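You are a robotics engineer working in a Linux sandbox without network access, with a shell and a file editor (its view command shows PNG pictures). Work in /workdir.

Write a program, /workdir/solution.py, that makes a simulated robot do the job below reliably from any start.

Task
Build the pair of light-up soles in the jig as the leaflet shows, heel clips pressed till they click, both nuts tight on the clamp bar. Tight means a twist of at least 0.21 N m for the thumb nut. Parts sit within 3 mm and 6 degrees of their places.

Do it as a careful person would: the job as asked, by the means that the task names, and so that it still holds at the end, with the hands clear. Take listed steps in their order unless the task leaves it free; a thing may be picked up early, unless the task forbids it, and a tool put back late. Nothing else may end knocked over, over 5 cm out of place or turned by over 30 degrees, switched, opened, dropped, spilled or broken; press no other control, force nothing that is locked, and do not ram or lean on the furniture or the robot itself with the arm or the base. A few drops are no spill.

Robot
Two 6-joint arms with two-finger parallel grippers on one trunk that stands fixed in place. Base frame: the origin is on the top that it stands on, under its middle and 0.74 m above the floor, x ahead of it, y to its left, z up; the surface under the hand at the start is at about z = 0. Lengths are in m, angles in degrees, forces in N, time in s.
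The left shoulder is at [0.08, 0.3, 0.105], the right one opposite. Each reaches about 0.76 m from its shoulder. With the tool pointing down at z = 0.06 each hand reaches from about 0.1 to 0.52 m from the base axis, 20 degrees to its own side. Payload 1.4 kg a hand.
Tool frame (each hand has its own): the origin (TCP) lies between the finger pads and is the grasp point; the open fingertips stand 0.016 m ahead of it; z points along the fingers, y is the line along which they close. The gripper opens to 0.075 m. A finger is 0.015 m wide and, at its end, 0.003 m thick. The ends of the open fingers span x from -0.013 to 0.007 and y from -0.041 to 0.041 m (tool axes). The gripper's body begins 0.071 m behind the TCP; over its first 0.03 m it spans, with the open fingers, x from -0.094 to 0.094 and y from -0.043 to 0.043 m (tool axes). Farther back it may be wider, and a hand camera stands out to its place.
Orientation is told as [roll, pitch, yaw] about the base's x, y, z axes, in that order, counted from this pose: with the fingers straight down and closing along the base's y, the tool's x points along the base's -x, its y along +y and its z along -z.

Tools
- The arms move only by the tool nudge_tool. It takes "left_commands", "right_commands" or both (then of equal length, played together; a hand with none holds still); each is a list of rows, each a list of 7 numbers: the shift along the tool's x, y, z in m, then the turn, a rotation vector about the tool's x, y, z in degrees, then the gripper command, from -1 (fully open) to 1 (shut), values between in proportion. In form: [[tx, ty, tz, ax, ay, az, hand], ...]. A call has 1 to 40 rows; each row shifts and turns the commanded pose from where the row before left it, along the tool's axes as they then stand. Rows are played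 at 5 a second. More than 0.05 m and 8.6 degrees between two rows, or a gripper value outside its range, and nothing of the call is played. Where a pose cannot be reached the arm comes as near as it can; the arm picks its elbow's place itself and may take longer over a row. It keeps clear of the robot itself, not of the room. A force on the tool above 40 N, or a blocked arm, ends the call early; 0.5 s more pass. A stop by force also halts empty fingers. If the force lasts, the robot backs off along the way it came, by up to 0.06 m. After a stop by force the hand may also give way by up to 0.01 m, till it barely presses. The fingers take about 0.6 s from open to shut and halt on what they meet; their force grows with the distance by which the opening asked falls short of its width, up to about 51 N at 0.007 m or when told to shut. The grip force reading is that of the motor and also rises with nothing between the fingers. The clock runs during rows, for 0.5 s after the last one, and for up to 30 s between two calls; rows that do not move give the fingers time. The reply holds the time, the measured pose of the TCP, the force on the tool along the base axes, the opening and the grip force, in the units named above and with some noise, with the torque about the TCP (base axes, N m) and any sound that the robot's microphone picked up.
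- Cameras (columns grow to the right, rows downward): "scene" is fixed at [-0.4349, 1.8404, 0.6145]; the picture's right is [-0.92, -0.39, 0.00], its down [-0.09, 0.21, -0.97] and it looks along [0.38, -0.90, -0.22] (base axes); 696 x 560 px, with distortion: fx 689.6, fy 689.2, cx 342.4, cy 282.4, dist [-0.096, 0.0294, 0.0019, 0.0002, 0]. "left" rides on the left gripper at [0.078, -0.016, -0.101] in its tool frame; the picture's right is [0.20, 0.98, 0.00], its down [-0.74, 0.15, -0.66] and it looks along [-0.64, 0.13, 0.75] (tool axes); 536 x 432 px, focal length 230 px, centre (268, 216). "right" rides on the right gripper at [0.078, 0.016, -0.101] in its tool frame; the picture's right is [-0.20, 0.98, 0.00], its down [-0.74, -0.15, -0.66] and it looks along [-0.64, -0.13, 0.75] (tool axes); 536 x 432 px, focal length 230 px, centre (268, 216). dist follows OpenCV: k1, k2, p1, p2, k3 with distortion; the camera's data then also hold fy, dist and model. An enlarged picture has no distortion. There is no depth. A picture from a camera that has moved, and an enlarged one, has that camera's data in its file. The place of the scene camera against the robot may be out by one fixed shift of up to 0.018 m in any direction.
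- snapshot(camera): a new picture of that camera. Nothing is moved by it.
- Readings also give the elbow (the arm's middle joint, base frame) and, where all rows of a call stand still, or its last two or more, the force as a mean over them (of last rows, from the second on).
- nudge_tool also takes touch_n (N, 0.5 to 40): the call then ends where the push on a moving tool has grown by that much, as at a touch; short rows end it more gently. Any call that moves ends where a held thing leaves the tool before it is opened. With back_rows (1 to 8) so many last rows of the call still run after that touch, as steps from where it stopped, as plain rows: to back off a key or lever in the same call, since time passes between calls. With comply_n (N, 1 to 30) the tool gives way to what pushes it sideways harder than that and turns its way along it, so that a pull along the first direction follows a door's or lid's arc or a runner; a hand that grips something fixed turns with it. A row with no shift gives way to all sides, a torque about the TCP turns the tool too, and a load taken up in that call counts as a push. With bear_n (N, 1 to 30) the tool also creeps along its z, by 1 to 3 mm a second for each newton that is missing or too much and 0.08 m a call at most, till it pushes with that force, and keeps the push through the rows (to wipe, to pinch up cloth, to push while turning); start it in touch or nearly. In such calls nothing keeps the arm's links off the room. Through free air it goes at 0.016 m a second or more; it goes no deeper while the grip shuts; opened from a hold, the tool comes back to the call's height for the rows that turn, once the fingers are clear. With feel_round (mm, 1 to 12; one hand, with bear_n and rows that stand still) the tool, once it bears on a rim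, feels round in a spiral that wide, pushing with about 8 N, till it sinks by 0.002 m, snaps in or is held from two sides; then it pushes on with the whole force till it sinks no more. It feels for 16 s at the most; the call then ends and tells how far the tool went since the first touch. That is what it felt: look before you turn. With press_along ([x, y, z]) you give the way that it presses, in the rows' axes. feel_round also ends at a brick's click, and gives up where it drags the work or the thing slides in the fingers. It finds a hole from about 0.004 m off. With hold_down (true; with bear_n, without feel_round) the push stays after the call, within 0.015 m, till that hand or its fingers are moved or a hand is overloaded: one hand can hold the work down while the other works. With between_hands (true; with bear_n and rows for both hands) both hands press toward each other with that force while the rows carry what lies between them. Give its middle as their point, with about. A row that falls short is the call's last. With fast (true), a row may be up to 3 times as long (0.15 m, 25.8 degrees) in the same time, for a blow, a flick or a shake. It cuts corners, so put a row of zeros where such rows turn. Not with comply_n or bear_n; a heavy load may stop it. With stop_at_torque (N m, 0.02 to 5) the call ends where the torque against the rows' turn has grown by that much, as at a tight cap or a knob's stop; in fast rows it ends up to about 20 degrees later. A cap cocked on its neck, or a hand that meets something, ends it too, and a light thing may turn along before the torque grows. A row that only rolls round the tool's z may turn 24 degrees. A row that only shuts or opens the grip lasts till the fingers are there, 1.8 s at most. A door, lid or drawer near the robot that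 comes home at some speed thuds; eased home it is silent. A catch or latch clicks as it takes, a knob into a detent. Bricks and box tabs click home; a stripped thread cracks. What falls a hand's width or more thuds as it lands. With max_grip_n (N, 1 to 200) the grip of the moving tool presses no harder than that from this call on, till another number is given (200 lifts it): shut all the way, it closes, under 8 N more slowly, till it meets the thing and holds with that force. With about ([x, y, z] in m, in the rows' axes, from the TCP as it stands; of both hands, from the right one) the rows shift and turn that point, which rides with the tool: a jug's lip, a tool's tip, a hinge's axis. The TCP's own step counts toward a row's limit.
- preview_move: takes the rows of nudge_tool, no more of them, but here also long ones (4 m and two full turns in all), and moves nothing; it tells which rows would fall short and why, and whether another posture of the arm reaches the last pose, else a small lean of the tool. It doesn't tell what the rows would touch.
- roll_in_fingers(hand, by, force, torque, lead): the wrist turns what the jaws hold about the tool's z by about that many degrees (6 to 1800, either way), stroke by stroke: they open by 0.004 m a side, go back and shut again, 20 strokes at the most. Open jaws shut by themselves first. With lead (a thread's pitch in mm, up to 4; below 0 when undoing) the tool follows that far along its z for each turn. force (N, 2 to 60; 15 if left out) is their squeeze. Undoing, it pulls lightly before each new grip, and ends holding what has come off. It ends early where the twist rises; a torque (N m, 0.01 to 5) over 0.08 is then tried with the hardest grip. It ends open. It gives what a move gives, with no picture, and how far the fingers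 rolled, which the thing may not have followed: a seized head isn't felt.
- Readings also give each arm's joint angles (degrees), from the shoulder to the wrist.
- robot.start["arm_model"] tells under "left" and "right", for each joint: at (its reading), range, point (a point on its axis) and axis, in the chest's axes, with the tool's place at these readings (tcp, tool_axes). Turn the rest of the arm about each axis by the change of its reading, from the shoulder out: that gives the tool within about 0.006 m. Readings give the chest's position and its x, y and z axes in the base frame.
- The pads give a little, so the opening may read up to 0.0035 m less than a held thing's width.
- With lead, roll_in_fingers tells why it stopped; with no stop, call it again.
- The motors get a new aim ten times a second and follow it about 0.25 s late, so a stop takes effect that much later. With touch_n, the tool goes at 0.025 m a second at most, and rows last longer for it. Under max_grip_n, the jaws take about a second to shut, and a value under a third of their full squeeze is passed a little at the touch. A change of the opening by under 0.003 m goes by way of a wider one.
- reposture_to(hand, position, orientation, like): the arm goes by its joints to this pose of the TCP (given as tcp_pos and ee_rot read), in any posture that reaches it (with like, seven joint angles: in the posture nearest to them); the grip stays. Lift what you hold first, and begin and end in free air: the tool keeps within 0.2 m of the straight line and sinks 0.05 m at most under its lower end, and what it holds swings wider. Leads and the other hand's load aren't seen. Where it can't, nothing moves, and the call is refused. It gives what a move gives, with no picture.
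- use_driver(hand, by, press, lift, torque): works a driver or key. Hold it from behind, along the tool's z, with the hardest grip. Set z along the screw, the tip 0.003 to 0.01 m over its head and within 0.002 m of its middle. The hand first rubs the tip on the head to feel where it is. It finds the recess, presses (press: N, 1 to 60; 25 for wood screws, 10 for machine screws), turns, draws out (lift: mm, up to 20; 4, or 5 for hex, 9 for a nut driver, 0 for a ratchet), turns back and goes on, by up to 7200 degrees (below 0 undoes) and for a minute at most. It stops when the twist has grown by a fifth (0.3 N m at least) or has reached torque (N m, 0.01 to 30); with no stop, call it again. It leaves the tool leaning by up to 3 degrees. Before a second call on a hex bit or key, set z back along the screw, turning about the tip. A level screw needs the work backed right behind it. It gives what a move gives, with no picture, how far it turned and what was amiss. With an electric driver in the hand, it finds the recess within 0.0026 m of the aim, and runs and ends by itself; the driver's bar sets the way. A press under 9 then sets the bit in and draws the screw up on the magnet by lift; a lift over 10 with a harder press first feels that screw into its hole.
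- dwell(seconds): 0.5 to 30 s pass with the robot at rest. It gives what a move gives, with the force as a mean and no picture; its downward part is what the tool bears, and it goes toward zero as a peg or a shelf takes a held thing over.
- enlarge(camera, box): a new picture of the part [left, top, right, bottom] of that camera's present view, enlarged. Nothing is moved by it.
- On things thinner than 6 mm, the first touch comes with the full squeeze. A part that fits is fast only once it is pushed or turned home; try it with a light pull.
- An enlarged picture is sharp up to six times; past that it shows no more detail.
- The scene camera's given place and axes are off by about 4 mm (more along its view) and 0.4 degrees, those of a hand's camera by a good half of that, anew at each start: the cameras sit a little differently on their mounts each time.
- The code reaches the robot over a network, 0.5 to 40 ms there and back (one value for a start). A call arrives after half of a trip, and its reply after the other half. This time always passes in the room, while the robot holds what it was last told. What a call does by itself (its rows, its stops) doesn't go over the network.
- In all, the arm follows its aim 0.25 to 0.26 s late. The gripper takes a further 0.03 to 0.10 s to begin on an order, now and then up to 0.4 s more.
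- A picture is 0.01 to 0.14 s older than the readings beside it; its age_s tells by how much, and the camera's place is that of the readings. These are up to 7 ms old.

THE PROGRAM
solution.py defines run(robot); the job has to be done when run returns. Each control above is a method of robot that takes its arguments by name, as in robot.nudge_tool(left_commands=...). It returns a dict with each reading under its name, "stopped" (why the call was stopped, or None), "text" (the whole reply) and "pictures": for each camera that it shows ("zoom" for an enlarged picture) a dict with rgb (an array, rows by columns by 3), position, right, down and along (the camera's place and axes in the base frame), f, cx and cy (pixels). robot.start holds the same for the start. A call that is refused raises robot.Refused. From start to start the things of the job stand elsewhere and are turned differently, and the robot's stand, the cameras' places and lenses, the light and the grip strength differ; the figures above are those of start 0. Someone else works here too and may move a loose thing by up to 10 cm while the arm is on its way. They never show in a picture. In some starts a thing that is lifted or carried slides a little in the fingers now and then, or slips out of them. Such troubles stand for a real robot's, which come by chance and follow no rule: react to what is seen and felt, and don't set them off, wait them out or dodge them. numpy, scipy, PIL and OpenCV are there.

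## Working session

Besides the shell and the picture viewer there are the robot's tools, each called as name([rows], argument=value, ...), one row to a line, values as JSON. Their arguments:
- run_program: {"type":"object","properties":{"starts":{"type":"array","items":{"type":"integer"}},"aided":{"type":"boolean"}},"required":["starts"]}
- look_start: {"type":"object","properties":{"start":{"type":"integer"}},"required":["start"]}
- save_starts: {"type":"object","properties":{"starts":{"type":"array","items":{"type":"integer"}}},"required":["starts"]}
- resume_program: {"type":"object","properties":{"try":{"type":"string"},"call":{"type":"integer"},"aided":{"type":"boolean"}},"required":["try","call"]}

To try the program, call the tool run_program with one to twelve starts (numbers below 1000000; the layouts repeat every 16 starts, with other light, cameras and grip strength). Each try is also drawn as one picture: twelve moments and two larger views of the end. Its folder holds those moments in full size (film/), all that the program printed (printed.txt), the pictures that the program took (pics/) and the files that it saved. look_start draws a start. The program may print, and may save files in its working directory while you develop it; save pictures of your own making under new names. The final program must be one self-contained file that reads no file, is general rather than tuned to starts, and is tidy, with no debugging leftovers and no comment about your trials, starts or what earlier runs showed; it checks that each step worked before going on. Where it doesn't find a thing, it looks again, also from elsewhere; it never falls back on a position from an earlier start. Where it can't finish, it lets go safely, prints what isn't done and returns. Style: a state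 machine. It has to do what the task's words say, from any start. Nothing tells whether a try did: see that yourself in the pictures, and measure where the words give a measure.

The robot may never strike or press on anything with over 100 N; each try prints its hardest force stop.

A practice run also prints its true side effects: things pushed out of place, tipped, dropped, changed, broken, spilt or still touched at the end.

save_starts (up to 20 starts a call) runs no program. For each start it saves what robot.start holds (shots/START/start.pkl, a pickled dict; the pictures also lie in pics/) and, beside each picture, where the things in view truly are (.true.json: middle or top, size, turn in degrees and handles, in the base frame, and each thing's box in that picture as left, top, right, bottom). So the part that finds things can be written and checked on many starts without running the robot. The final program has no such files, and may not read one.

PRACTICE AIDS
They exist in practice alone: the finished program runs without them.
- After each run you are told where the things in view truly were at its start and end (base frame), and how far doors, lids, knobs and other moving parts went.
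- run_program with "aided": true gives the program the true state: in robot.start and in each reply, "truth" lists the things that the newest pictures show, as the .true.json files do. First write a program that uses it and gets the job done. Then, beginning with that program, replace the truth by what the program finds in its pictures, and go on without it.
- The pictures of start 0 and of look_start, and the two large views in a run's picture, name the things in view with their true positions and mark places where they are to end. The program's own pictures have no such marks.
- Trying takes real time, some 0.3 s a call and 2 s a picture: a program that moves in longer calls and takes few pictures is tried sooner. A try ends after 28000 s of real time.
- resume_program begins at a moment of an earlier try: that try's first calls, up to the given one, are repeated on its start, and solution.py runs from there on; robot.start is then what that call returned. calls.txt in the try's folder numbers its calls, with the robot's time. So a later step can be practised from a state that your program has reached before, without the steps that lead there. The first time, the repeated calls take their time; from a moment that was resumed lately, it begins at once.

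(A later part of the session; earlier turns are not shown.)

```bash
cd /workdir; ls; wc -l src/*.py dev/*.py; cat src/a_geom.py src/b_vision.py
```

```text
dev
pics
runs
shots
solution.py
src
start0
tmp
  112 src/a_geom.py
  394 src/b_vision.py
  152 src/c_models.py
  155 src/d_arm.py
  201 src/e_hand.py
  106 src/f_scene.py
   17 dev/an_fric.py
   81 dev/ba.py
   19 dev/ba_jig.py
   15 dev/ba_jig2.py
   14 dev/ba_parts.py
   18 dev/base.py
   51 dev/boot_jig.py
   19 dev/boot_parts.py
   27 dev/colstat.py
   12 dev/devrun.py
   72 dev/explore.py
   34 dev/fing0.py
   54 dev/fing1.py
   14 dev/ins.py
   52 dev/kin.py
   14 dev/kinfit0.py
   47 dev/kinfit1.py
    5 dev/kinfit2.py
   18 dev/layouts.py
   14 dev/leaf.py
    7 dev/ls_truth.py
   66 dev/models0.py
   17 dev/mont.py
   17 dev/rect.py
    7 dev/showlog.py
   14 dev/t_arm.py
   33 dev/t_survey.py
 1878 total
"""Builds a pair of light-up soles in the jig, in the order that the leaflet shows.

The hand cameras do the measuring: the edges of known shapes are fitted to the pictures. That
tells where a loose part lies, how it sits in the fingers and where the hand truly is over the
jig. A state machine takes each part from the bench to its place and checks every step.
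"""
import copy

import cv2
import numpy as np
from scipy.interpolate import CubicSpline
from scipy.spatial.transform import Rotation

MM = 0.001
DEG = np.pi / 180
HANDS = ("left", "right")
UP = np.array([0.0, 0.0, 1.0])
TOOL_DOWN = np.diag([-1.0, 1.0, -1.0])


# ------------------------------------------------------------------------------------ geometry

def turn(vector):
    return cv2.Rodrigues(np.array(vector, float))[0]


def turn_vector(matrix):
    return Rotation.from_matrix(matrix[:3, :3]).as_rotvec()


def pose(rotation=None, position=(0, 0, 0)):
    result = np.eye(4)
    if rotation is not None:
        result[:3, :3] = rotation
    result[:3, 3] = position
    return result


def flat_pose(x, y, z=0.0, yaw=0.0):
    return pose(turn([0, 0, yaw]), (x, y, z))


def inverse(frame):
    return pose(frame[:3, :3].T, -frame[:3, :3].T @ frame[:3, 3])


def apply(frame, points):
    return np.asarray(points) @ frame[:3, :3].T + frame[:3, 3]


def shifted(frame, offset):
    return pose(frame[:3, :3], frame[:3, 3] + offset)


def yaw_of(frame):
    return np.arctan2(frame[1, 0], frame[0, 0])


def tilt_of(frame):
    return np.arccos(np.clip(abs(frame[2, 2]), 0, 1))


def wrap(angle, period=2 * np.pi):
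    return (angle + period / 2) % period - period / 2


def unit(vectors):
    return vectors / np.maximum(np.linalg.norm(vectors, axis=-1, keepdims=True), 1e-12)


def nearest_rotation(matrix):
    left, _, right = np.linalg.svd(np.asarray(matrix, float))
    return left @ right


def difference(start, end):
    """Shift and turn, along the common axes, that lead from one pose to another."""
    return np.r_[end[:3, 3] - start[:3, 3], turn_vector(end[:3, :3] @ start[:3, :3].T)]


def moved(frame, step):
    return pose(turn(step[3:]) @ frame[:3, :3], frame[:3, 3] + step[:3])


def smooth_loop(points, count):
    points = np.vstack([points, points[:1]]).astype(float)
    length = np.r_[0, np.cumsum(np.linalg.norm(np.diff(points, axis=0), axis=1))]
    return CubicSpline(length, points, bc_type="periodic")(np.arange(count) * length[-1] / count)


def inset(loop, distance):
    """Moves an anticlockwise loop inward."""
    along = unit(np.roll(loop, -1, 0) - np.roll(loop, 1, 0))
    return loop + np.c_[-along[:, 1], along[:, 0]] * np.reshape(distance, (-1, 1))


def rounded_box(length, width, radius, centre=(0, 0), steps=6):
    corners = []
    for quarter, (sx, sy) in enumerate([(1, 1), (-1, 1), (-1, -1), (1, -1)]):
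        angle = (quarter + np.linspace(0, 1, steps + 1)) * np.pi / 2
        middle = [sx * (length / 2 - radius), sy * (width / 2 - radius)]
        corners.append(middle + radius * np.c_[np.cos(angle), np.sin(angle)])
    return np.vstack(corners) + centre


def circle(diameter, centre=(0, 0), steps=24):
    angle = np.arange(steps) * 2 * np.pi / steps
    return diameter / 2 * np.c_[np.cos(angle), np.sin(angle)] + centre


def mirrored(loop, sign):
    return loop if sign > 0 else (loop * [1, -1])[::-1]


# -------------------------------------------------------------------------------------- shapes

TOP, FOOT, LIGHT_PAINT, DARK_PAINT = range(4)
COLOURS = ("bench", "slate", "lilac", "white", "green", "black", "orange", "blue", "pink", "red",
           "gold", "steel")


class Solid:
    """Height maps of the top and the underside of a body, for testing lines of sight."""
    CELL = 0.5

    def __init__(self, layers):
        points = np.vstack([loop for loop, _, _ in layers])
        self.low = np.r_[points.min(0) - 1, min(layer[1] for layer in layers)]
        self.high = np.r_[points.max(0) + 1, max(layer[2] for layer in layers)]
        size = np.ceil((self.high - self.low)[:2] / self.CELL).astype(int) + 1
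        self.bottom = np.full(size[::-1], 1.0, np.float32)
        self.top = np.zeros(size[::-1], np.float32)
        for loop, bottom, top in layers:
            corners = [np.round((loop - self.low[:2]) / self.CELL * 16).astype(np.int32)]
            cv2.fillPoly(self.bottom, corners, float(bottom), shift=4)
            cv2.fillPoly(self.top, corners, float(top), shift=4)
        empty = cv2.dilate((self.top <= self.bottom).astype(np.uint8), np.ones((3, 3))) > 0
        self.top = cv2.erode(self.top, np.ones((3, 3)))
        self.top[empty] = -1

    def contains(self, points):
        cell = np.round((points[..., :2] - self.low[:2]) / self.CELL).astype(int)
        col = np.clip(cell[..., 0], 0, self.top.shape[1] - 1)
        row = np.clip(cell[..., 1], 0, self.top.shape[0] - 1)
        return (points[..., 2] > self.bottom[row, col]) & (points[..., 2] < self.top[row, col])

    def hides(self, points, eye):
        ray = eye - points
        ray[np.abs(ray) < 1e-6] = 1e-6
        first, second = (self.low - points) / ray, (self.high - points) / ray
        enter = np.maximum(np.minimum(first, second).max(1), 0.5 / np.linalg.norm(ray, axis=1))
        leave = np.minimum(np.maximum(first, second).min(1), 1)
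        hit = enter < leave
        along = enter[hit, None] + (leave - enter)[hit, None] * np.linspace(0.01, 0.99, 28)
        hit[hit] = self.contains(points[hit, None] + along[..., None] * ray[hit, None]).any(1)
        return hit


class Shape:
    """A body as a camera sees it: points along its edges. It is described in millimetres.

    Each row of `edges` holds a point, the tangent, the direction into the face of known colour,
    the kind of edge, the colour and the length of edge that the point stands for.
    """

    def __init__(self, colour, outline, height, spacing=2.0):
        self.colour, self.outline, self.spacing = colour, outline, spacing
        self.height, self.radius = height * MM, np.linalg.norm(outline, axis=1).max() * MM
        self.edges = np.zeros((0, 12))
        self.walls, self.solids, self.layers = [], [], []

    def edge(self, loop, z, kind=TOP, colour=None, closed=True):
        """Adds a level edge; its face lies to the left of the way in which it runs."""
        ends = np.vstack([loop, loop[:1]]) if closed else np.asarray(loop)
        length = np.r_[0, np.cumsum(np.linalg.norm(np.diff(ends, axis=0), axis=1))]
        count = max(3, int(round(length[-1] / self.spacing)))
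        at = (np.arange(count) + 0.5) * length[-1] / count

        def point(offset):
            return np.c_[np.interp(at + offset, length, ends[:, 0]),
                         np.interp(at + offset, length, ends[:, 1])]

        tangent = np.c_[unit(point(0.3) - point(-0.3)), np.zeros(count)]
        inward = np.tile(UP, (count, 1)) if kind == FOOT else np.cross(UP, tangent)
        tags = [kind, COLOURS.index(colour or self.colour), length[-1] / count]
        rows = np.c_[point(0), np.full(count, z), tangent, inward, np.tile(tags, (count, 1))]
        self.edges = np.vstack([self.edges, rows])

    def line(self, start, end, inward):
        """Adds a straight edge in any direction."""
        count = max(2, int(np.linalg.norm(end - start) / self.spacing))
        tags = [*unit(end - start), *inward, TOP, COLOURS.index(self.colour), self.spacing]
        self.edges = np.vstack([self.edges, [[*(start + share * (end - start)), *tags]
                                             for share in np.linspace(0.15, 0.8, count)]])

    def wall(self, loop, bottom, top, colour=None, closed=True):
        """Adds an upright wall, whose outline depends on where it is seen from."""
        self.walls.append((loop, bottom, top, COLOURS.index(colour or self.colour), closed))

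    def block(self, loop, bottom, top):
        self.edge(loop, top)
        self.edge(loop, bottom, FOOT)
        self.wall(loop, bottom, top)

    def solid(self, *layers):
        """Adds matter from layers (loop, underside, top), later ones drawn over earlier ones."""
        self.layers += layers
        self.solids.append(Solid(layers))

    def edges_seen_from(self, eye):
        edges = self.edges
        outward = np.cross(edges[:, 3:6], UP)
        facing = np.sum(outward * unit(eye - edges[:, :3]), 1)
        rows = [edges[np.where(edges[:, 9] == FOOT, facing > 0.12, eye[2] > edges[:, 2])]]
        for loop, bottom, top, colour, closed in self.walls:
            along = unit(np.roll(loop, -1, 0) - loop)
            front = np.sum(np.c_[along[:, 1], -along[:, 0]] * (eye[:2] - loop), 1) > 0
            for i in np.flatnonzero(front != np.roll(front, 1)):
                before = along[i - 1]
                convex = before[0] * along[i, 1] - before[1] * along[i, 0] > 0
                if convex and (closed or 0 < i < len(loop) - 1):
                    inward = along[i] if front[i] else -before
                    inward = unit(inward + 0.5 * np.array([-along[i, 1], along[i, 0]]))
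                    count = max(2, int((top - bottom) / self.spacing))
                    heights = bottom + (top - bottom) * np.linspace(0.15, 0.85, count)
                    rows.append([[*loop[i], z, *UP, *inward, 0, FOOT, colour, self.spacing]
                                 for z in heights])
        return np.vstack(rows)


# -------------------------------------------------------------------------------------- vision

BENCH_CHROMA = np.array([-0.38, 0.08])


def ramp(values, low, high):
    return np.clip((values - low) / (high - low), 0, 1)


def chroma(rgb):
    logs = np.log(np.maximum(rgb, 0) + 6.0)
    return logs[..., 0] - logs[..., 1], logs[..., 2] - logs[..., 1]


def bench_colour(rgb):
    """The colour of the bench top in a picture; None if too little of it shows."""
    pixels = cv2.blur(rgb, (3, 3))[::3, ::3].reshape(-1, 3).astype(np.float32)
    tints = np.stack(chroma(pixels), 1)
    centre = BENCH_CHROMA
    for radius in (0.16, 0.12, 0.09, 0.07):
        near = np.linalg.norm(tints - centre, axis=1) < radius
        if near.sum() < 400:
            return None
        centre = np.median(tints[near], 0)
    return np.median(pixels[near], 0)


def likeness(colour, rgb, bench):
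    """How much pixels look like the named colour (0 to 1), given the colour of the bench."""
    cast = np.array(chroma(bench)) - BENCH_CHROMA
    red, blue = chroma(rgb)
    red, blue = red - cast[0], blue - cast[1]
    light = rgb[..., 1] / bench[1]
    grey = (ramp(red, -0.27, -0.19) * ramp(red, 0.16, 0.08)
            * ramp(blue, 0.30, 0.22) * ramp(blue, -0.25, -0.12))
    if colour == "bench":
        return (ramp(red, -0.2, -0.28) * ramp(red, -0.75, -0.6)
                * ramp(blue, -0.12, -0.03) * ramp(blue, 0.3, 0.2))
    if colour == "slate":
        return grey * ramp(light, 1.3, 1.0)
    if colour == "white":
        return grey * ramp(light, 0.45, 0.8)
    if colour == "black":
        return ramp(light, 0.7, 0.5) * np.maximum(grey, ramp(light, 0.3, 0.2))
    if colour == "steel":
        return ramp(red, -0.3, -0.2) * ramp(red, 0.35, 0.2) * ramp(blue, -0.4, -0.2)
    if colour == "lilac":
        return ramp(blue, 0.16, 0.3) * ramp(red, -0.25, -0.1)
    if colour == "green":
        return ramp(blue, -0.08, -0.2) * ramp(red, -0.3, -0.45)
    if colour == "blue":
        return ramp(blue, 0.2, 0.32) * ramp(red, -0.25, -0.42)
    if colour == "pink":
        return (ramp(red, 0.04, 0.13) * ramp(red, 0.75, 0.6)
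                * ramp(blue, -0.08, 0.02) * ramp(blue - red, 0.2, 0.1))
    if colour == "red":
        return ramp(red, 0.4, 0.6) * ramp(blue, -0.45, -0.3)
    if colour == "orange":
        return ramp(blue, -0.3, -0.5) * ramp(red, 0.33, 0.43)
    return ramp(blue, -0.25, -0.5) * ramp(red, 0.48, 0.38) * ramp(red, -0.45, -0.3)


class Picture:
    """A camera's picture; `free` marks the pixels that the gripper does not cover."""

    def __init__(self, shot, bench):
        self.rgb = shot["rgb"].astype(np.float32)
        self.focal = shot["f"]
        self.centre = np.array([shot["cx"], shot["cy"]]) - 0.5
        self.size = np.array(self.rgb.shape[1::-1])
        self.bench = bench
        self.free = np.ones(self.rgb.shape[:2], np.uint8)

    def project(self, points):
        return self.focal * points[..., :2] / np.maximum(points[..., 2:], 1e-3) + self.centre

    def rays(self, pixels):
        flat = (np.asarray(pixels, float) - self.centre) / self.focal
        return np.concatenate([flat, np.ones_like(flat[..., :1])], -1)

    def shows(self, pixels, margin=2):
        inside = ((pixels > margin) & (pixels < self.size - 1 - margin)).all(-1)
        cell = np.clip(pixels.round(), 0, self.size - 1).astype(int)
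        return inside & (self.free[cell[..., 1], cell[..., 0]] > 0)

    def sample(self, pixels):
        return cv2.remap(self.rgb, pixels.astype(np.float32), None, cv2.INTER_LINEAR,
                         borderMode=cv2.BORDER_REPLICATE)

    def cover(self, points, margin):
        hull = cv2.convexHull(self.project(points).round().clip(-9000, 9000).astype(np.int32))
        cv2.fillConvexPoly(self.free, hull, 0)
        cv2.polylines(self.free, [hull], True, 0, max(1, int(2 * margin * self.focal)))

    def match_edges(self, edges, reach):
        """Looks across each edge for the step in colour that belongs to it.

        Gives the pixel that was found, the direction of the search and the strength of the find.
        """
        pixel = self.project(edges[:, :3])
        along = unit(self.project(edges[:, :3] + 1e-4 * edges[:, 3:6]) - pixel)
        across = np.c_[along[:, 1], -along[:, 0]]
        inward = self.project(edges[:, :3] + 1e-4 * edges[:, 6:9]) - pixel
        across *= -np.sign(np.sum(across * inward, 1) + 1e-12)[:, None]
        limit = np.clip(reach * self.focal / edges[:, 2], 1.6, 28)
        span = int(np.ceil(limit.max())) + 3
        offsets = np.arange(-span, span + 0.1, 0.5)
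        line = pixel[:, None] + offsets[None, :, None] * across[:, None]
        rgb = sum(self.sample(line + side * along[:, None]) for side in (-1.2, 0, 1.2)) / 3
        inner, outer = rgb[:, :-6], rgb[:, 6:]
        slope = rgb[:, 4:-2] - rgb[:, 2:-4]
        steep = np.linalg.norm(slope, axis=2)
        darker = ramp((inner - outer).sum(2) / (inner.sum(2) + 30), 0.0, 0.05)
        score = np.zeros_like(steep)
        for colour in np.unique(edges[:, 10]).astype(int):
            rows = edges[:, 10] == colour
            like = likeness(COLOURS[colour], rgb[rows], self.bench)
            top = (edges[rows, 9] == TOP)[:, None]
            score[rows] = like[:, :-6] * (1 - like[:, 6:] * (1 - darker[rows] * top))
        light, dark = edges[:, 9] == LIGHT_PAINT, edges[:, 9] == DARK_PAINT
        score[light] = darker[light]
        score[dark] = ramp((outer - inner).sum(2) / (outer.sum(2) + 30), 0.0, 0.05)[dark]
        score *= steep / (steep + 12)
        peak = (steep >= np.roll(steep, 1, 1)) & (steep > np.roll(steep, -1, 1))
        offsets = offsets[3:-3]
        score *= peak & (np.abs(offsets) <= limit[:, None])
        score[:, [0, -1]] = 0
        best = np.argmax(score * np.exp(-0.7 * (offsets / limit[:, None]) ** 2), 1)
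        best = best.clip(1, len(offsets) - 2)
        rows = np.arange(len(edges))
        before, at, after = (steep[rows, best + k] for k in (-1, 0, 1))
        fine = np.clip(0.25 * (before - after) / np.minimum(before - 2 * at + after, -1e-6),
                       -0.25, 0.25)
        found = pixel + (offsets[best] + fine)[:, None] * across
        return found, across, score[rows, best] * self.shows(found)


def visible_edges(bodies, others):
    """The edge points of bodies (shape, pose in the camera) that nothing hides, in the camera."""
    rows = []
    for shape, frame in bodies:
        edges = shape.edges_seen_from(inverse(frame)[:3, 3] / MM)
        edges[:, :3] = apply(frame, edges[:, :3] * MM)
        edges[:, 3:6] = edges[:, 3:6] @ frame[:3, :3].T
        edges[:, 6:9] = edges[:, 6:9] @ frame[:3, :3].T
        rows.append(edges)
    edges = np.vstack(rows)
    edges = edges[(edges[:, 2] > 0.02) & (np.abs(edges[:, :2]).max(1) < 1.3 * edges[:, 2])]
    for shape, frame in list(bodies) + list(others):
        back = inverse(frame)
        for solid in shape.solids:
            edges = edges[~solid.hides(apply(back, edges[:, :3]) / MM, back[:3, 3] / MM)]
    return edges


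class Fit:
    """The outcome of `fit_edges`.

    `change` moves the bodies, in the camera's frame, to where they are seen; `step` is the same
    as shift and turn in the pivot's frame and `spread` its covariance. `seen` is the length of
    edge in view (mm) and `support` the part of it that was found where it belongs.
    """

    def __init__(self, pivot, step, spread, seen, support):
        self.change = pivot @ moved(np.eye(4), step) @ inverse(pivot)
        self.step, self.spread, self.seen, self.support = step, spread, seen, support


def fit_edges(pictures, bodies, pivot, doubt, reach, others=(), start=None):
    """Moves bodies, as one, till their edges lie on those in pictures taken from one place.

    `doubt` holds the six standard deviations of their pose in the frame `pivot`, `reach` is how
    far off their edges may be at first, and `others` are bodies that may hide them.
    """
    prior = np.diag(1 / np.square(doubt))
    step = np.zeros(6) if start is None else np.array(start, float)
    to_pivot, weight, seen, support = inverse(pivot), prior, 0.0, 0.0
    pictures = sorted(pictures, key=lambda picture: -picture.focal)
    reaches = [reach]
    while reaches[-1] > 1.2 * MM:
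        reaches.append(reaches[-1] * 0.62)
    for reach in reaches + [1.0 * MM]:
        change = pivot @ moved(np.eye(4), step) @ to_pivot
        edges = visible_edges([(shape, change @ frame) for shape, frame in bodies], others)
        matches, seen = [], 0.0
        for picture in pictures:
            mine = picture.shows(picture.project(edges[:, :3]), 4)
            if mine.any():
                found, across, strength = picture.match_edges(edges[mine], reach)
                matches.append(np.c_[
                    apply(to_pivot @ inverse(change), edges[mine, :3]), picture.rays(found)[:, :2],
                    across, strength, edges[mine, 11], np.full(mine.sum(), picture.focal)])
            edges = edges[~mine]
        if not matches:
            return Fit(pivot, step, np.linalg.inv(prior), 0.0, 0.0)
        matches = np.vstack(matches)
        local, ray, across = matches[:, :3], matches[:, 3:5], matches[:, 5:7]
        strength, length, focal = matches[:, 7:].T
        for _ in range(4):
            turned = local @ turn(step[3:]).T
            point = apply(pivot, turned + step[:3])
            flat = point[:, :2] / point[:, 2:]
            miss = np.sum((ray - flat) * across, 1) * point[:, 2]
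            normal = np.c_[across, -np.sum(across * flat, 1)] @ pivot[:3, :3]
            slopes = np.c_[normal, np.cross(turned, normal)]
            noise = np.hypot(0.2 * MM, 0.3 * point[:, 2] / focal)
            scale = np.maximum(1.5 * noise, 0.4 * reach)
            trust = ramp(strength, 0.08, 0.5) / (1 + (miss / scale) ** 2) ** 2
            weights = trust * length / 8 / np.maximum(noise, 0.25 * reach) ** 2
            weight = prior + slopes.T @ (slopes * weights[:, None])
            step = step + np.linalg.solve(weight, slopes.T @ (weights * miss) - prior @ step)
        seen = length.sum()
        support = length[(strength > 0.15) & (np.abs(miss) < 2.5 * noise)].sum() / seen
    return Fit(pivot, step, np.linalg.inv(weight), seen, support)


def blobs(picture, colour, smallest=12):
    """The patches of a colour: for each its pixels and the share of bench around it."""
    rgb = cv2.GaussianBlur(picture.rgb, (0, 0), 0.6)
    mask = ((likeness(colour, rgb, picture.bench) > 0.5) & (picture.free > 0)).astype(np.uint8)
    if colour in ("black", "white", "slate"):
        mask = cv2.morphologyEx(mask, cv2.MORPH_OPEN, np.ones((3, 3)))
    bench = likeness("bench", rgb, picture.bench)
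    count, labels, stats, _ = cv2.connectedComponentsWithStats(
        cv2.morphologyEx(mask, cv2.MORPH_CLOSE, np.ones((3, 3))))
    for label in range(1, count):
        if stats[label, cv2.CC_STAT_AREA] >= smallest:
            rows, cols = np.nonzero(labels == label)
            pixels = np.c_[cols, rows].astype(np.int32)
            hull = cv2.fillConvexPoly(np.zeros_like(mask), cv2.convexHull(pixels), 1)
            ring = cv2.dilate(hull, np.ones((11, 11))) > cv2.dilate(hull, np.ones((5, 5)))
            ring &= picture.free > 0
            yield pixels, bench[ring].mean() if ring.any() else 0.0


def on_plane(picture, camera, pixels, height):
    """Where the lines of sight through pixels meet a level plane."""
    rays = picture.rays(pixels) @ camera[:3, :3].T
    return camera[:3, 3] + rays * ((height - camera[2, 3]) / np.minimum(rays[..., 2:], -1e-3))


def plan_view(picture, camera, centre, height, cells, cell):
    """A level plane as seen from above: its colours, which cells show, and where they are."""
    steps = (np.arange(2 * cells + 1) - cells) * cell
    grid = np.stack([*np.meshgrid(centre[0] + steps, centre[1] + steps),
                     np.full((len(steps), len(steps)), height)], -1)
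    points = apply(inverse(camera), grid)
    pixels = picture.project(points).clip(-9000, 9000)
    return picture.sample(pixels), picture.shows(pixels, 0) & (points[..., 2] > 0.01), grid


def match_outline(picture, camera, shape, centre, base, leeway, yaws):
    """Slides and turns a shape's silhouette over the picture near a point of a level plane.

    Gives for each yaw the best match as (score up to 1, pose).
    """
    cell = 2 * MM if shape.radius > 50 * MM else 1 * MM
    top = base + shape.height
    sweep = (camera[:2, 3] - centre[:2]) * shape.height / (camera[2, 3] - base)
    half = int((shape.radius + np.linalg.norm(sweep)) / cell) + 5
    rgb, shown, grid = plan_view(picture, camera, centre, top, half + int(leeway / cell), cell)
    like = (likeness(shape.colour, rgb, picture.bench) * shown).astype(np.float32)
    inside = (like - likeness("bench", rgb, picture.bench) * shown).astype(np.float32)
    results = []
    for yaw in yaws:
        outline = shape.outline * MM @ turn([0, 0, yaw])[:2, :2].T
        template = np.zeros((2 * half + 1, 2 * half + 1), np.uint8)
        for share in np.linspace(0, 1, 9):
            corners = ((outline + share * sweep) / cell + half) * 16
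            cv2.fillPoly(template, [corners.round().astype(np.int32)], 1, shift=4)
        ring = cv2.dilate(template, np.ones((9, 9))) - template
        scores = (cv2.matchTemplate(inside, template.astype(np.float32), cv2.TM_CCORR)
                  - cv2.matchTemplate(like, ring.astype(np.float32), cv2.TM_CCORR))
        _, score, _, (col, row) = cv2.minMaxLoc(scores / template.sum())
        results.append((score, flat_pose(*grid[row + half, col + half, :2], base, yaw)))
    return results
```

```bash
cd /workdir; cat src/c_models.py src/d_arm.py
```

```text
# --------------------------------------------------------------------------- the parts and the jig
# Each shape has its origin under its middle and its x toward the toe; sizes are in millimetres.

SOLE = smooth_loop([
    (-84.0, 0.0), (-83.2, -9.4), (-80.3, -18.3), (-73.7, -24.6), (-65.2, -28.4), (-55.9, -29.5),
    (-46.5, -29.5), (-37.1, -28.8), (-27.7, -28.3), (-18.2, -28.1), (-8.9, -29.0), (0.3, -30.4),
    (9.5, -32.3), (18.7, -34.3), (28.1, -35.7), (37.5, -36.5), (47.0, -36.1), (56.4, -34.7),
    (65.6, -31.6), (73.8, -26.4), (80.1, -18.9), (83.4, -9.6), (83.9, 0.0), (82.1, 9.2),
    (78.2, 17.6), (72.1, 24.6), (64.5, 29.7), (56.0, 33.0), (46.9, 35.3), (37.5, 36.4),
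    (28.0, 36.3), (18.5, 35.3), (9.2, 33.7), (0.0, 32.3), (-9.1, 31.1), (-18.2, 30.1),
    (-27.6, 29.5), (-37.1, 29.3), (-46.5, 29.5), (-55.9, 29.4), (-65.1, 28.0), (-73.4, 24.2),
    (-79.7, 18.0), (-83.0, 9.4)], 176)
LETTERS = {
    1: [[(50, 37), (-50, 37), (-50, -37), (-34, -37), (-34, 16), (50, 16)]],
    -1: [[(50, 46), (-50, 46), (-50, 25), (-12, 25), (-12, 1), (-50, -23), (-50, -46), (-8, -19),
          (-3, -30), (7, -39), (21, -42), (37, -36), (46, -23), (50, -5)],
         [(34, 25), (34, -5), (29, -17), (20, -21), (9, -17), (4, -5), (4, 25)]]}
SLOT = 54.5
PLATE_TOP, POST_TOP, STUD_TOP = 12.0, 40.5, 65.0
STUD = np.array([35.0, 122.0])
MIDSOLE_TOP = 20.0
POCKETS = {"light module": (-54.8, 32, 28, 3.1), "arch shank": (-12.9, 36, 18, 4.0),
           "gel pad": (40.0, 34, 44, 14.1)}


def add_letter(shape, side, centre, size, z, kind):
    for loop in LETTERS[side]:
        shape.edge(np.array(loop) * size / 100 + centre, z, kind)


def jig_shape():
    plate = rounded_box(209, 289, 0.5, steps=2)
    jig = Shape("slate", plate, PLATE_TOP, spacing=3.0)
    jig.edge(plate, PLATE_TOP - 0.6)
    jig.edge(plate, 0, FOOT)
    jig.solid((plate, 0, PLATE_TOP - 0.6))
    for side, middle, size in ((1, (0.15, 53.55), 32.9), (-1, (0.0, -54.65), 28.2)):
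        jig.edge(mirrored(SOLE + [0, SLOT], side), PLATE_TOP + 0.2, LIGHT_PAINT)
        add_letter(jig, side, middle, size, PLATE_TOP + 0.2, LIGHT_PAINT)
        for end in (92, -92):
            jig.edge(circle(8.1, (end, side * 132)), PLATE_TOP + 1.1, LIGHT_PAINT)
        stud = STUD * [1, side]
        jig.edge(circle(22.2, stud), POST_TOP - 0.3, LIGHT_PAINT)
        jig.solid((circle(22, stud), PLATE_TOP, POST_TOP - 0.3))
        jig.solid((circle(8, stud), POST_TOP, STUD_TOP))
    return jig


def outsole_shape(side):
    outline = mirrored(inset(SOLE, 0.15), side)
    hollow = inset(outline, 2.6)
    outsole = Shape("lilac", outline, 11)
    outsole.edge(outline, 11)
    outsole.edge(outline, 0, FOOT)
    outsole.edge(hollow[::-1], 11)
    outsole.solid((outline, 0, 11), (hollow, 0, 3.2))
    middle, size = ((36.9, -1.05), 21.6) if side > 0 else ((36.85, -0.2), 20.8)
    add_letter(outsole, side, middle, size, 3.35, LIGHT_PAINT)
    return outsole


def midsole_shape(side):
    outline, top = inset(SOLE, 0.12), MIDSOLE_TOP
    front, back = np.arange(45, 132), np.r_[132:176, 0:45]
    rim = inset(outline, 3.05)[front][::-1]
    midsole = Shape("white", mirrored(outline, side), top)
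    midsole.edge(mirrored(outline[back], side), top, closed=False)
    midsole.edge(mirrored(outline[front], side), top + 2.9, closed=False)
    midsole.edge(mirrored(rim, side), top + 2.9, closed=False)
    midsole.edge(mirrored(outline, side), 8, FOOT)
    layers = [(outline, 8, top), (inset(outline, 4), 0, top),
              (np.vstack([outline[front], rim]), 8, top + 2.9)]
    for x, length, width, radius in POCKETS.values():
        pocket = rounded_box(length + 1, width + 1, radius + 0.55, (x, -0.5))
        midsole.edge(mirrored(pocket, side)[::-1], top)
        layers.append((pocket, 0, top - 12))
    midsole.solid(*[(mirrored(loop, side), low, high) for loop, low, high in layers])
    middle, size = ((14.5, -0.67), 10.4) if side > 0 else ((14.55, 0.17), 10.05)
    add_letter(midsole, side, middle, size, top, DARK_PAINT)
    return midsole


def block_shape(colour, outline, height, spacing=1.5):
    block = Shape(colour, outline, height, spacing)
    block.block(outline, 0, height)
    block.solid((outline, 0, height))
    return block


def insole_shape(side):
    insole = block_shape("pink", mirrored(inset(SOLE, 4.4), side), 4.2, 2.0)
    add_letter(insole, side, (-53.8, 6.65), 12, 4.2, DARK_PAINT)
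    return insole


def insert_shape(name, colour):
    return block_shape(colour, rounded_box(*POCKETS[name][1:]), 11.5)


def clip_shape():
    half = inset(SOLE, -3.5)[:25] + [67, 0]
    arc = np.vstack([(half[1:] * [1, -1])[::-1], half])
    along = unit(np.gradient(arc, axis=0))
    inward = np.c_[-along[:, 1], along[:, 0]]
    wall, ledge = np.vstack([arc, (arc + 2.75 * inward)[::-1]]), (arc + 5.95 * inward)[::-1]
    clip = Shape("blue", np.vstack([arc, (arc + 4 * inward)[::-1]]), 18.8, spacing=1.5)
    clip.edge(wall, 18.8)
    clip.edge(arc, 0, FOOT, closed=False)
    clip.wall(wall, 0, 18.8)
    clip.edge(ledge, 6.9, closed=False)
    clip.edge(ledge, 4.6, FOOT, closed=False)
    clip.solid((np.vstack([arc, ledge]), 4.6, 6.9), (wall, 0, 18.8))
    return clip


def bar_shape():
    bar = block_shape("red", rounded_box(276, 27.9, 0.5, steps=2), 11.6, 2.5)
    for end in (1, -1):
        bar.edge(circle(9.3, (end * STUD[1], 0))[::-1], 11.6)
    return bar


def nut_shape():
    rim = circle(28.3, steps=36)
    nut = Shape("gold", rim, 16, spacing=1.5)
    nut.block(rim, 5.3, 16)
    nut.edge(circle(8.3)[::-1], 16)
    nut.solid((rim, 5.3, 16), (circle(16), 0, 16))
    return nut


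def fingers_shape():
    """The outlines that a hand's camera sees of its fingers, wide open, in the grip frame."""
    outer = [(-5.73, 24.43, 67.9), (-5.57, 7.58, 27.17), (-5.47, 2.82, 0.04)]
    inner = [(-5.29, 0.17, -0.25), (5.63, 0.09, 0.08), (18.48, 0.12, 14.33), (45.6, 1.95, 44.45)]
    fingers = Shape("slate", circle(80), 70)
    for side in (1, -1):
        corners = (np.array(outer + inner) + [0, 37.5, 0]) * [1, side, 1]
        for i, (start, end) in enumerate(zip(corners, corners[1:])):
            inward = (0, 0, 1) if i == 2 else (0, -side if i < 2 else side, 0)
            fingers.line(start, end, inward)
    return fingers


SHAPES = {("jig", 0): jig_shape(), ("heel clip", 0): clip_shape(), ("clamp bar", 0): bar_shape(),
          ("thumb nut", 0): nut_shape(), ("fingers", 0): fingers_shape()}
SHAPES.update({(name, 0): insert_shape(name, colour)
               for name, colour in zip(POCKETS, ("green", "black", "orange"))})
SHAPES.update({(name, side): build(side) for side in (1, -1) for name, build in
               (("outsole", outsole_shape), ("midsole", midsole_shape), ("insole", insole_shape))})


# ---------------------------------------------------------------------------------------- arms
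# Poses of a hand are those of its grip frame: the origin lies between the fingertips, z points
# back along the fingers, y is the way they close and x points away from the camera.

GRIP = pose(TOOL_DOWN, (0, 0, 16.3 * MM))
WIDE_OPEN = 75 * MM
JOINTS = [0, 1, 3, 4, 5, 6]
UPRIGHT = np.array([0, 0, 90, 90, 90, 0]) * DEG


class Linkage:
    """The joints of an arm as the robot describes them."""

    def __init__(self, start, hand):
        model, chest = start["arm_model"][hand], np.array(start["chest position"])
        self.zero = np.array(model["at"])[JOINTS] * DEG
        self.limits = np.array(model["range"])[JOINTS] * DEG
        self.points = np.array(model["point"])[JOINTS] + chest
        self.axes = unit(np.array(model["axis"], float)[JOINTS])
        self.end = pose(nearest_rotation(np.transpose(model["tool_axes"])),
                        np.array(model["tcp"]) + chest) @ GRIP
        self.end, self.points, self.axes = self.chain(UPRIGHT)
        self.zero, self.foot = UPRIGHT, self.points[0] * [1, 1, 0]
        self.senses = np.sign(self.axes[range(6), [2, 1, 1, 1, 0, 2]])
        self.wrist = np.array([self.points[5, 0], self.foot[1], self.points[4, 2]])
        places = np.vstack([self.points[1:4], self.wrist]) - self.foot
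        self.shoulder = places[0, 0] + 1j * places[0, 2]
        self.links = np.diff(places[:, 0] + 1j * places[:, 2])

    def chain(self, joints):
        """The grip frame and the joints' points and axes."""
        frame, points, axes = np.eye(4), [], []
        for point, axis, angle in zip(self.points, self.axes, joints - self.zero):
            points.append(apply(frame, point))
            axes.append(frame[:3, :3] @ axis)
            rotation = turn(axis * angle)
            frame = frame @ pose(rotation, point - rotation @ point)
        return frame @ self.end, np.array(points), np.array(axes)

    def slopes(self, joints, point):
        """How a point of the hand shifts and turns with each joint."""
        _, points, axes = self.chain(joints)
        return np.c_[np.cross(axes, point - points), axes].T

    def solve(self, frames):
        """The joint angles, elbow up, for one frame or a stack of them, and their room to spare."""
        rotation = frames[..., :3, :3] @ self.end[:3, :3].T
        wrist = frames[..., :3, 3] + rotation @ (self.wrist - self.end[:3, 3]) - self.foot
        swing = np.arctan2(wrist[..., 1], wrist[..., 0])
        cos, sin = np.cos(swing)[..., None], np.sin(swing)[..., None]
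        ahead = cos * rotation[..., 0, :] + sin * rotation[..., 1, :]
        aside = cos * rotation[..., 1, :] - sin * rotation[..., 0, :]
        pitch = np.arctan2(ahead[..., 2], rotation[..., 2, 2])
        upper, fore, drop = self.links
        span = (np.hypot(wrist[..., 0], wrist[..., 1]) + 1j * wrist[..., 2]
                - drop * np.exp(-1j * pitch) - self.shoulder)
        bend = (abs(upper) ** 2 + abs(span) ** 2 - abs(fore) ** 2) / (2 * abs(upper) * abs(span))
        rise = np.angle(span) + np.arccos(np.clip(bend, -1, 1))
        shoulder = np.angle(upper) - rise
        elbow = np.angle(fore) - np.angle(span - abs(upper) * np.exp(1j * rise))
        joints = UPRIGHT + self.senses * np.stack([
            swing, shoulder, elbow - shoulder, pitch - elbow,
            -np.arcsin(np.clip(aside[..., 2], -1, 1)), np.arctan2(aside[..., 0], aside[..., 1])], -1)
        room = np.minimum(joints - self.limits[:, 0], self.limits[:, 1] - joints).min(-1)
        return joints, np.where(np.abs(bend) < 0.99, room, -np.pi)

    def joints_at(self, frame):
        """As `solve`, refined so that `chain` gives the same frame back."""
        joints = self.solve(frame)[0]
        miss = difference(self.chain(joints)[0], frame)
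        return joints + np.linalg.lstsq(self.slopes(joints, frame[:3, 3]), miss, rcond=1e-2)[0]


class Calibration:
    """Learns how far a hand truly is from where the motors say, from things seen lying level.

    The unknowns are six joint offsets, the give of four joints under the arm's weight, the height
    and tilt of the arm's foot, a shift and turn of the hand, and the place and yaw of the jig.
    """
    OFFSETS, GIVE, FOOT, HAND, JIG = (slice(*ends) for ends in
                                      ((0, 6), (6, 10), (10, 13), (13, 19), (19, 22)))
    PLAY = np.array([0.1, 0.05, 0.05, 0.08, 0.08, 0.08]) * DEG

    def __init__(self, linkage):
        self.linkage = linkage
        self.values = np.r_[np.zeros(6), np.array([0.07, 0, 0.65, 0.7]) * DEG,
                            -2 * MM, 0, -0.7 * DEG, np.zeros(9)]
        self.spread = np.diag(np.square(np.r_[
            np.array([0.3, 0.7, 0.8, 3, 2, 2, 0.08, 0.15, 0.15, 0.25]) * DEG,
            3 * MM, 0.5 * DEG, 0.8 * DEG, np.array([1, 1, 1]) * MM, np.full(3, 0.3 * DEG), 1, 1, 1]))

    def errors(self, joints, values):
        frame, points, axes = self.linkage.chain(joints)
        masses = np.array([points[2], points[3], apply(frame, [0, 0, 0.106])])
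        weights = np.array([[0.7, 0.4, 1], [0, 0.4, 1], [0, 0, 1], [0, 0, 1]])
        levers = weights @ masses - weights.sum(1)[:, None] * points[1:5]
        torques = np.sum(np.cross(levers, -9.81 * UP) * axes[1:5], 1)
        return values[self.OFFSETS] + np.r_[0, values[self.GIVE] * torques, 0]

    def ends(self, values):
        """What comes before the first joint and after the last one."""
        foot = pose(None, self.linkage.foot)
        lean = moved(np.eye(4), np.r_[0, 0, values[self.FOOT], 0])
        return foot @ lean @ inverse(foot), moved(np.eye(4), values[self.HAND])

    def true_frame(self, joints, values=None):
        values = self.values if values is None else values
        before, after = self.ends(values)
        return before @ self.linkage.chain(joints + self.errors(joints, values))[0] @ after

    def joints_for(self, frame):
        """The joint readings at which the hand truly has this pose."""
        before, after = self.ends(self.values)
        joints = self.linkage.joints_at(inverse(before) @ frame @ inverse(after))
        return joints - self.errors(joints - self.values[self.OFFSETS], self.values)

    def room(self, frames):
        """How far the joints stay from their limits at these true poses, roughly."""
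        before, after = self.ends(self.values)
        joints, room = self.linkage.solve(inverse(before) @ frames @ inverse(after))
        joints = joints - self.errors(UPRIGHT, self.values)
        limits = self.linkage.limits
        spare = np.minimum(joints - limits[:, 0], limits[:, 1] - joints).min(-1)
        return np.where(room > -np.pi, spare, room)

    def learn(self, joints, seen, spread, height, is_jig):
        """Takes in a thing's pose in the grip frame; False if it cannot be lying level."""
        def miss(values):
            frame = self.true_frame(joints, values) @ seen
            x, y, yaw = values[self.JIG] if is_jig else (*guess[:2, 3], yaw_of(guess))
            return difference(flat_pose(x, y, height, yaw), frame)

        guess = self.true_frame(joints) @ seen
        if is_jig and self.spread[-1, -1] > 0.5:
            self.values[self.JIG] = *guess[:2, 3], yaw_of(guess)
        axes, play = np.kron(np.eye(2), guess[:3, :3]), self.linkage.slopes(joints, guess[:3, 3])
        noise = (2 * axes @ spread @ axes.T + (play * self.PLAY ** 2) @ play.T
                 + np.diag(np.square([0.3 * MM] * 3 + [0.06 * DEG] * 3)))
        if not is_jig:
            noise += np.diag([1.0, 1, 0, 0, 0, 1])
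        values = self.values
        for _ in range(2):
            base = miss(values)
            slopes = np.transpose([(miss(values + step) - base) / 1e-5
                                   for step in 1e-5 * np.eye(len(values))])
            surprise = slopes @ (values - self.values) - base
            weight = np.linalg.inv(slopes @ self.spread @ slopes.T + noise)
            gain = self.spread @ slopes.T @ weight
            values = self.values + gain @ surprise
        if surprise @ weight @ surprise > (45 if is_jig else 25):
            return False
        self.values, self.spread = values, self.spread - gain @ slopes @ self.spread
        return True
```

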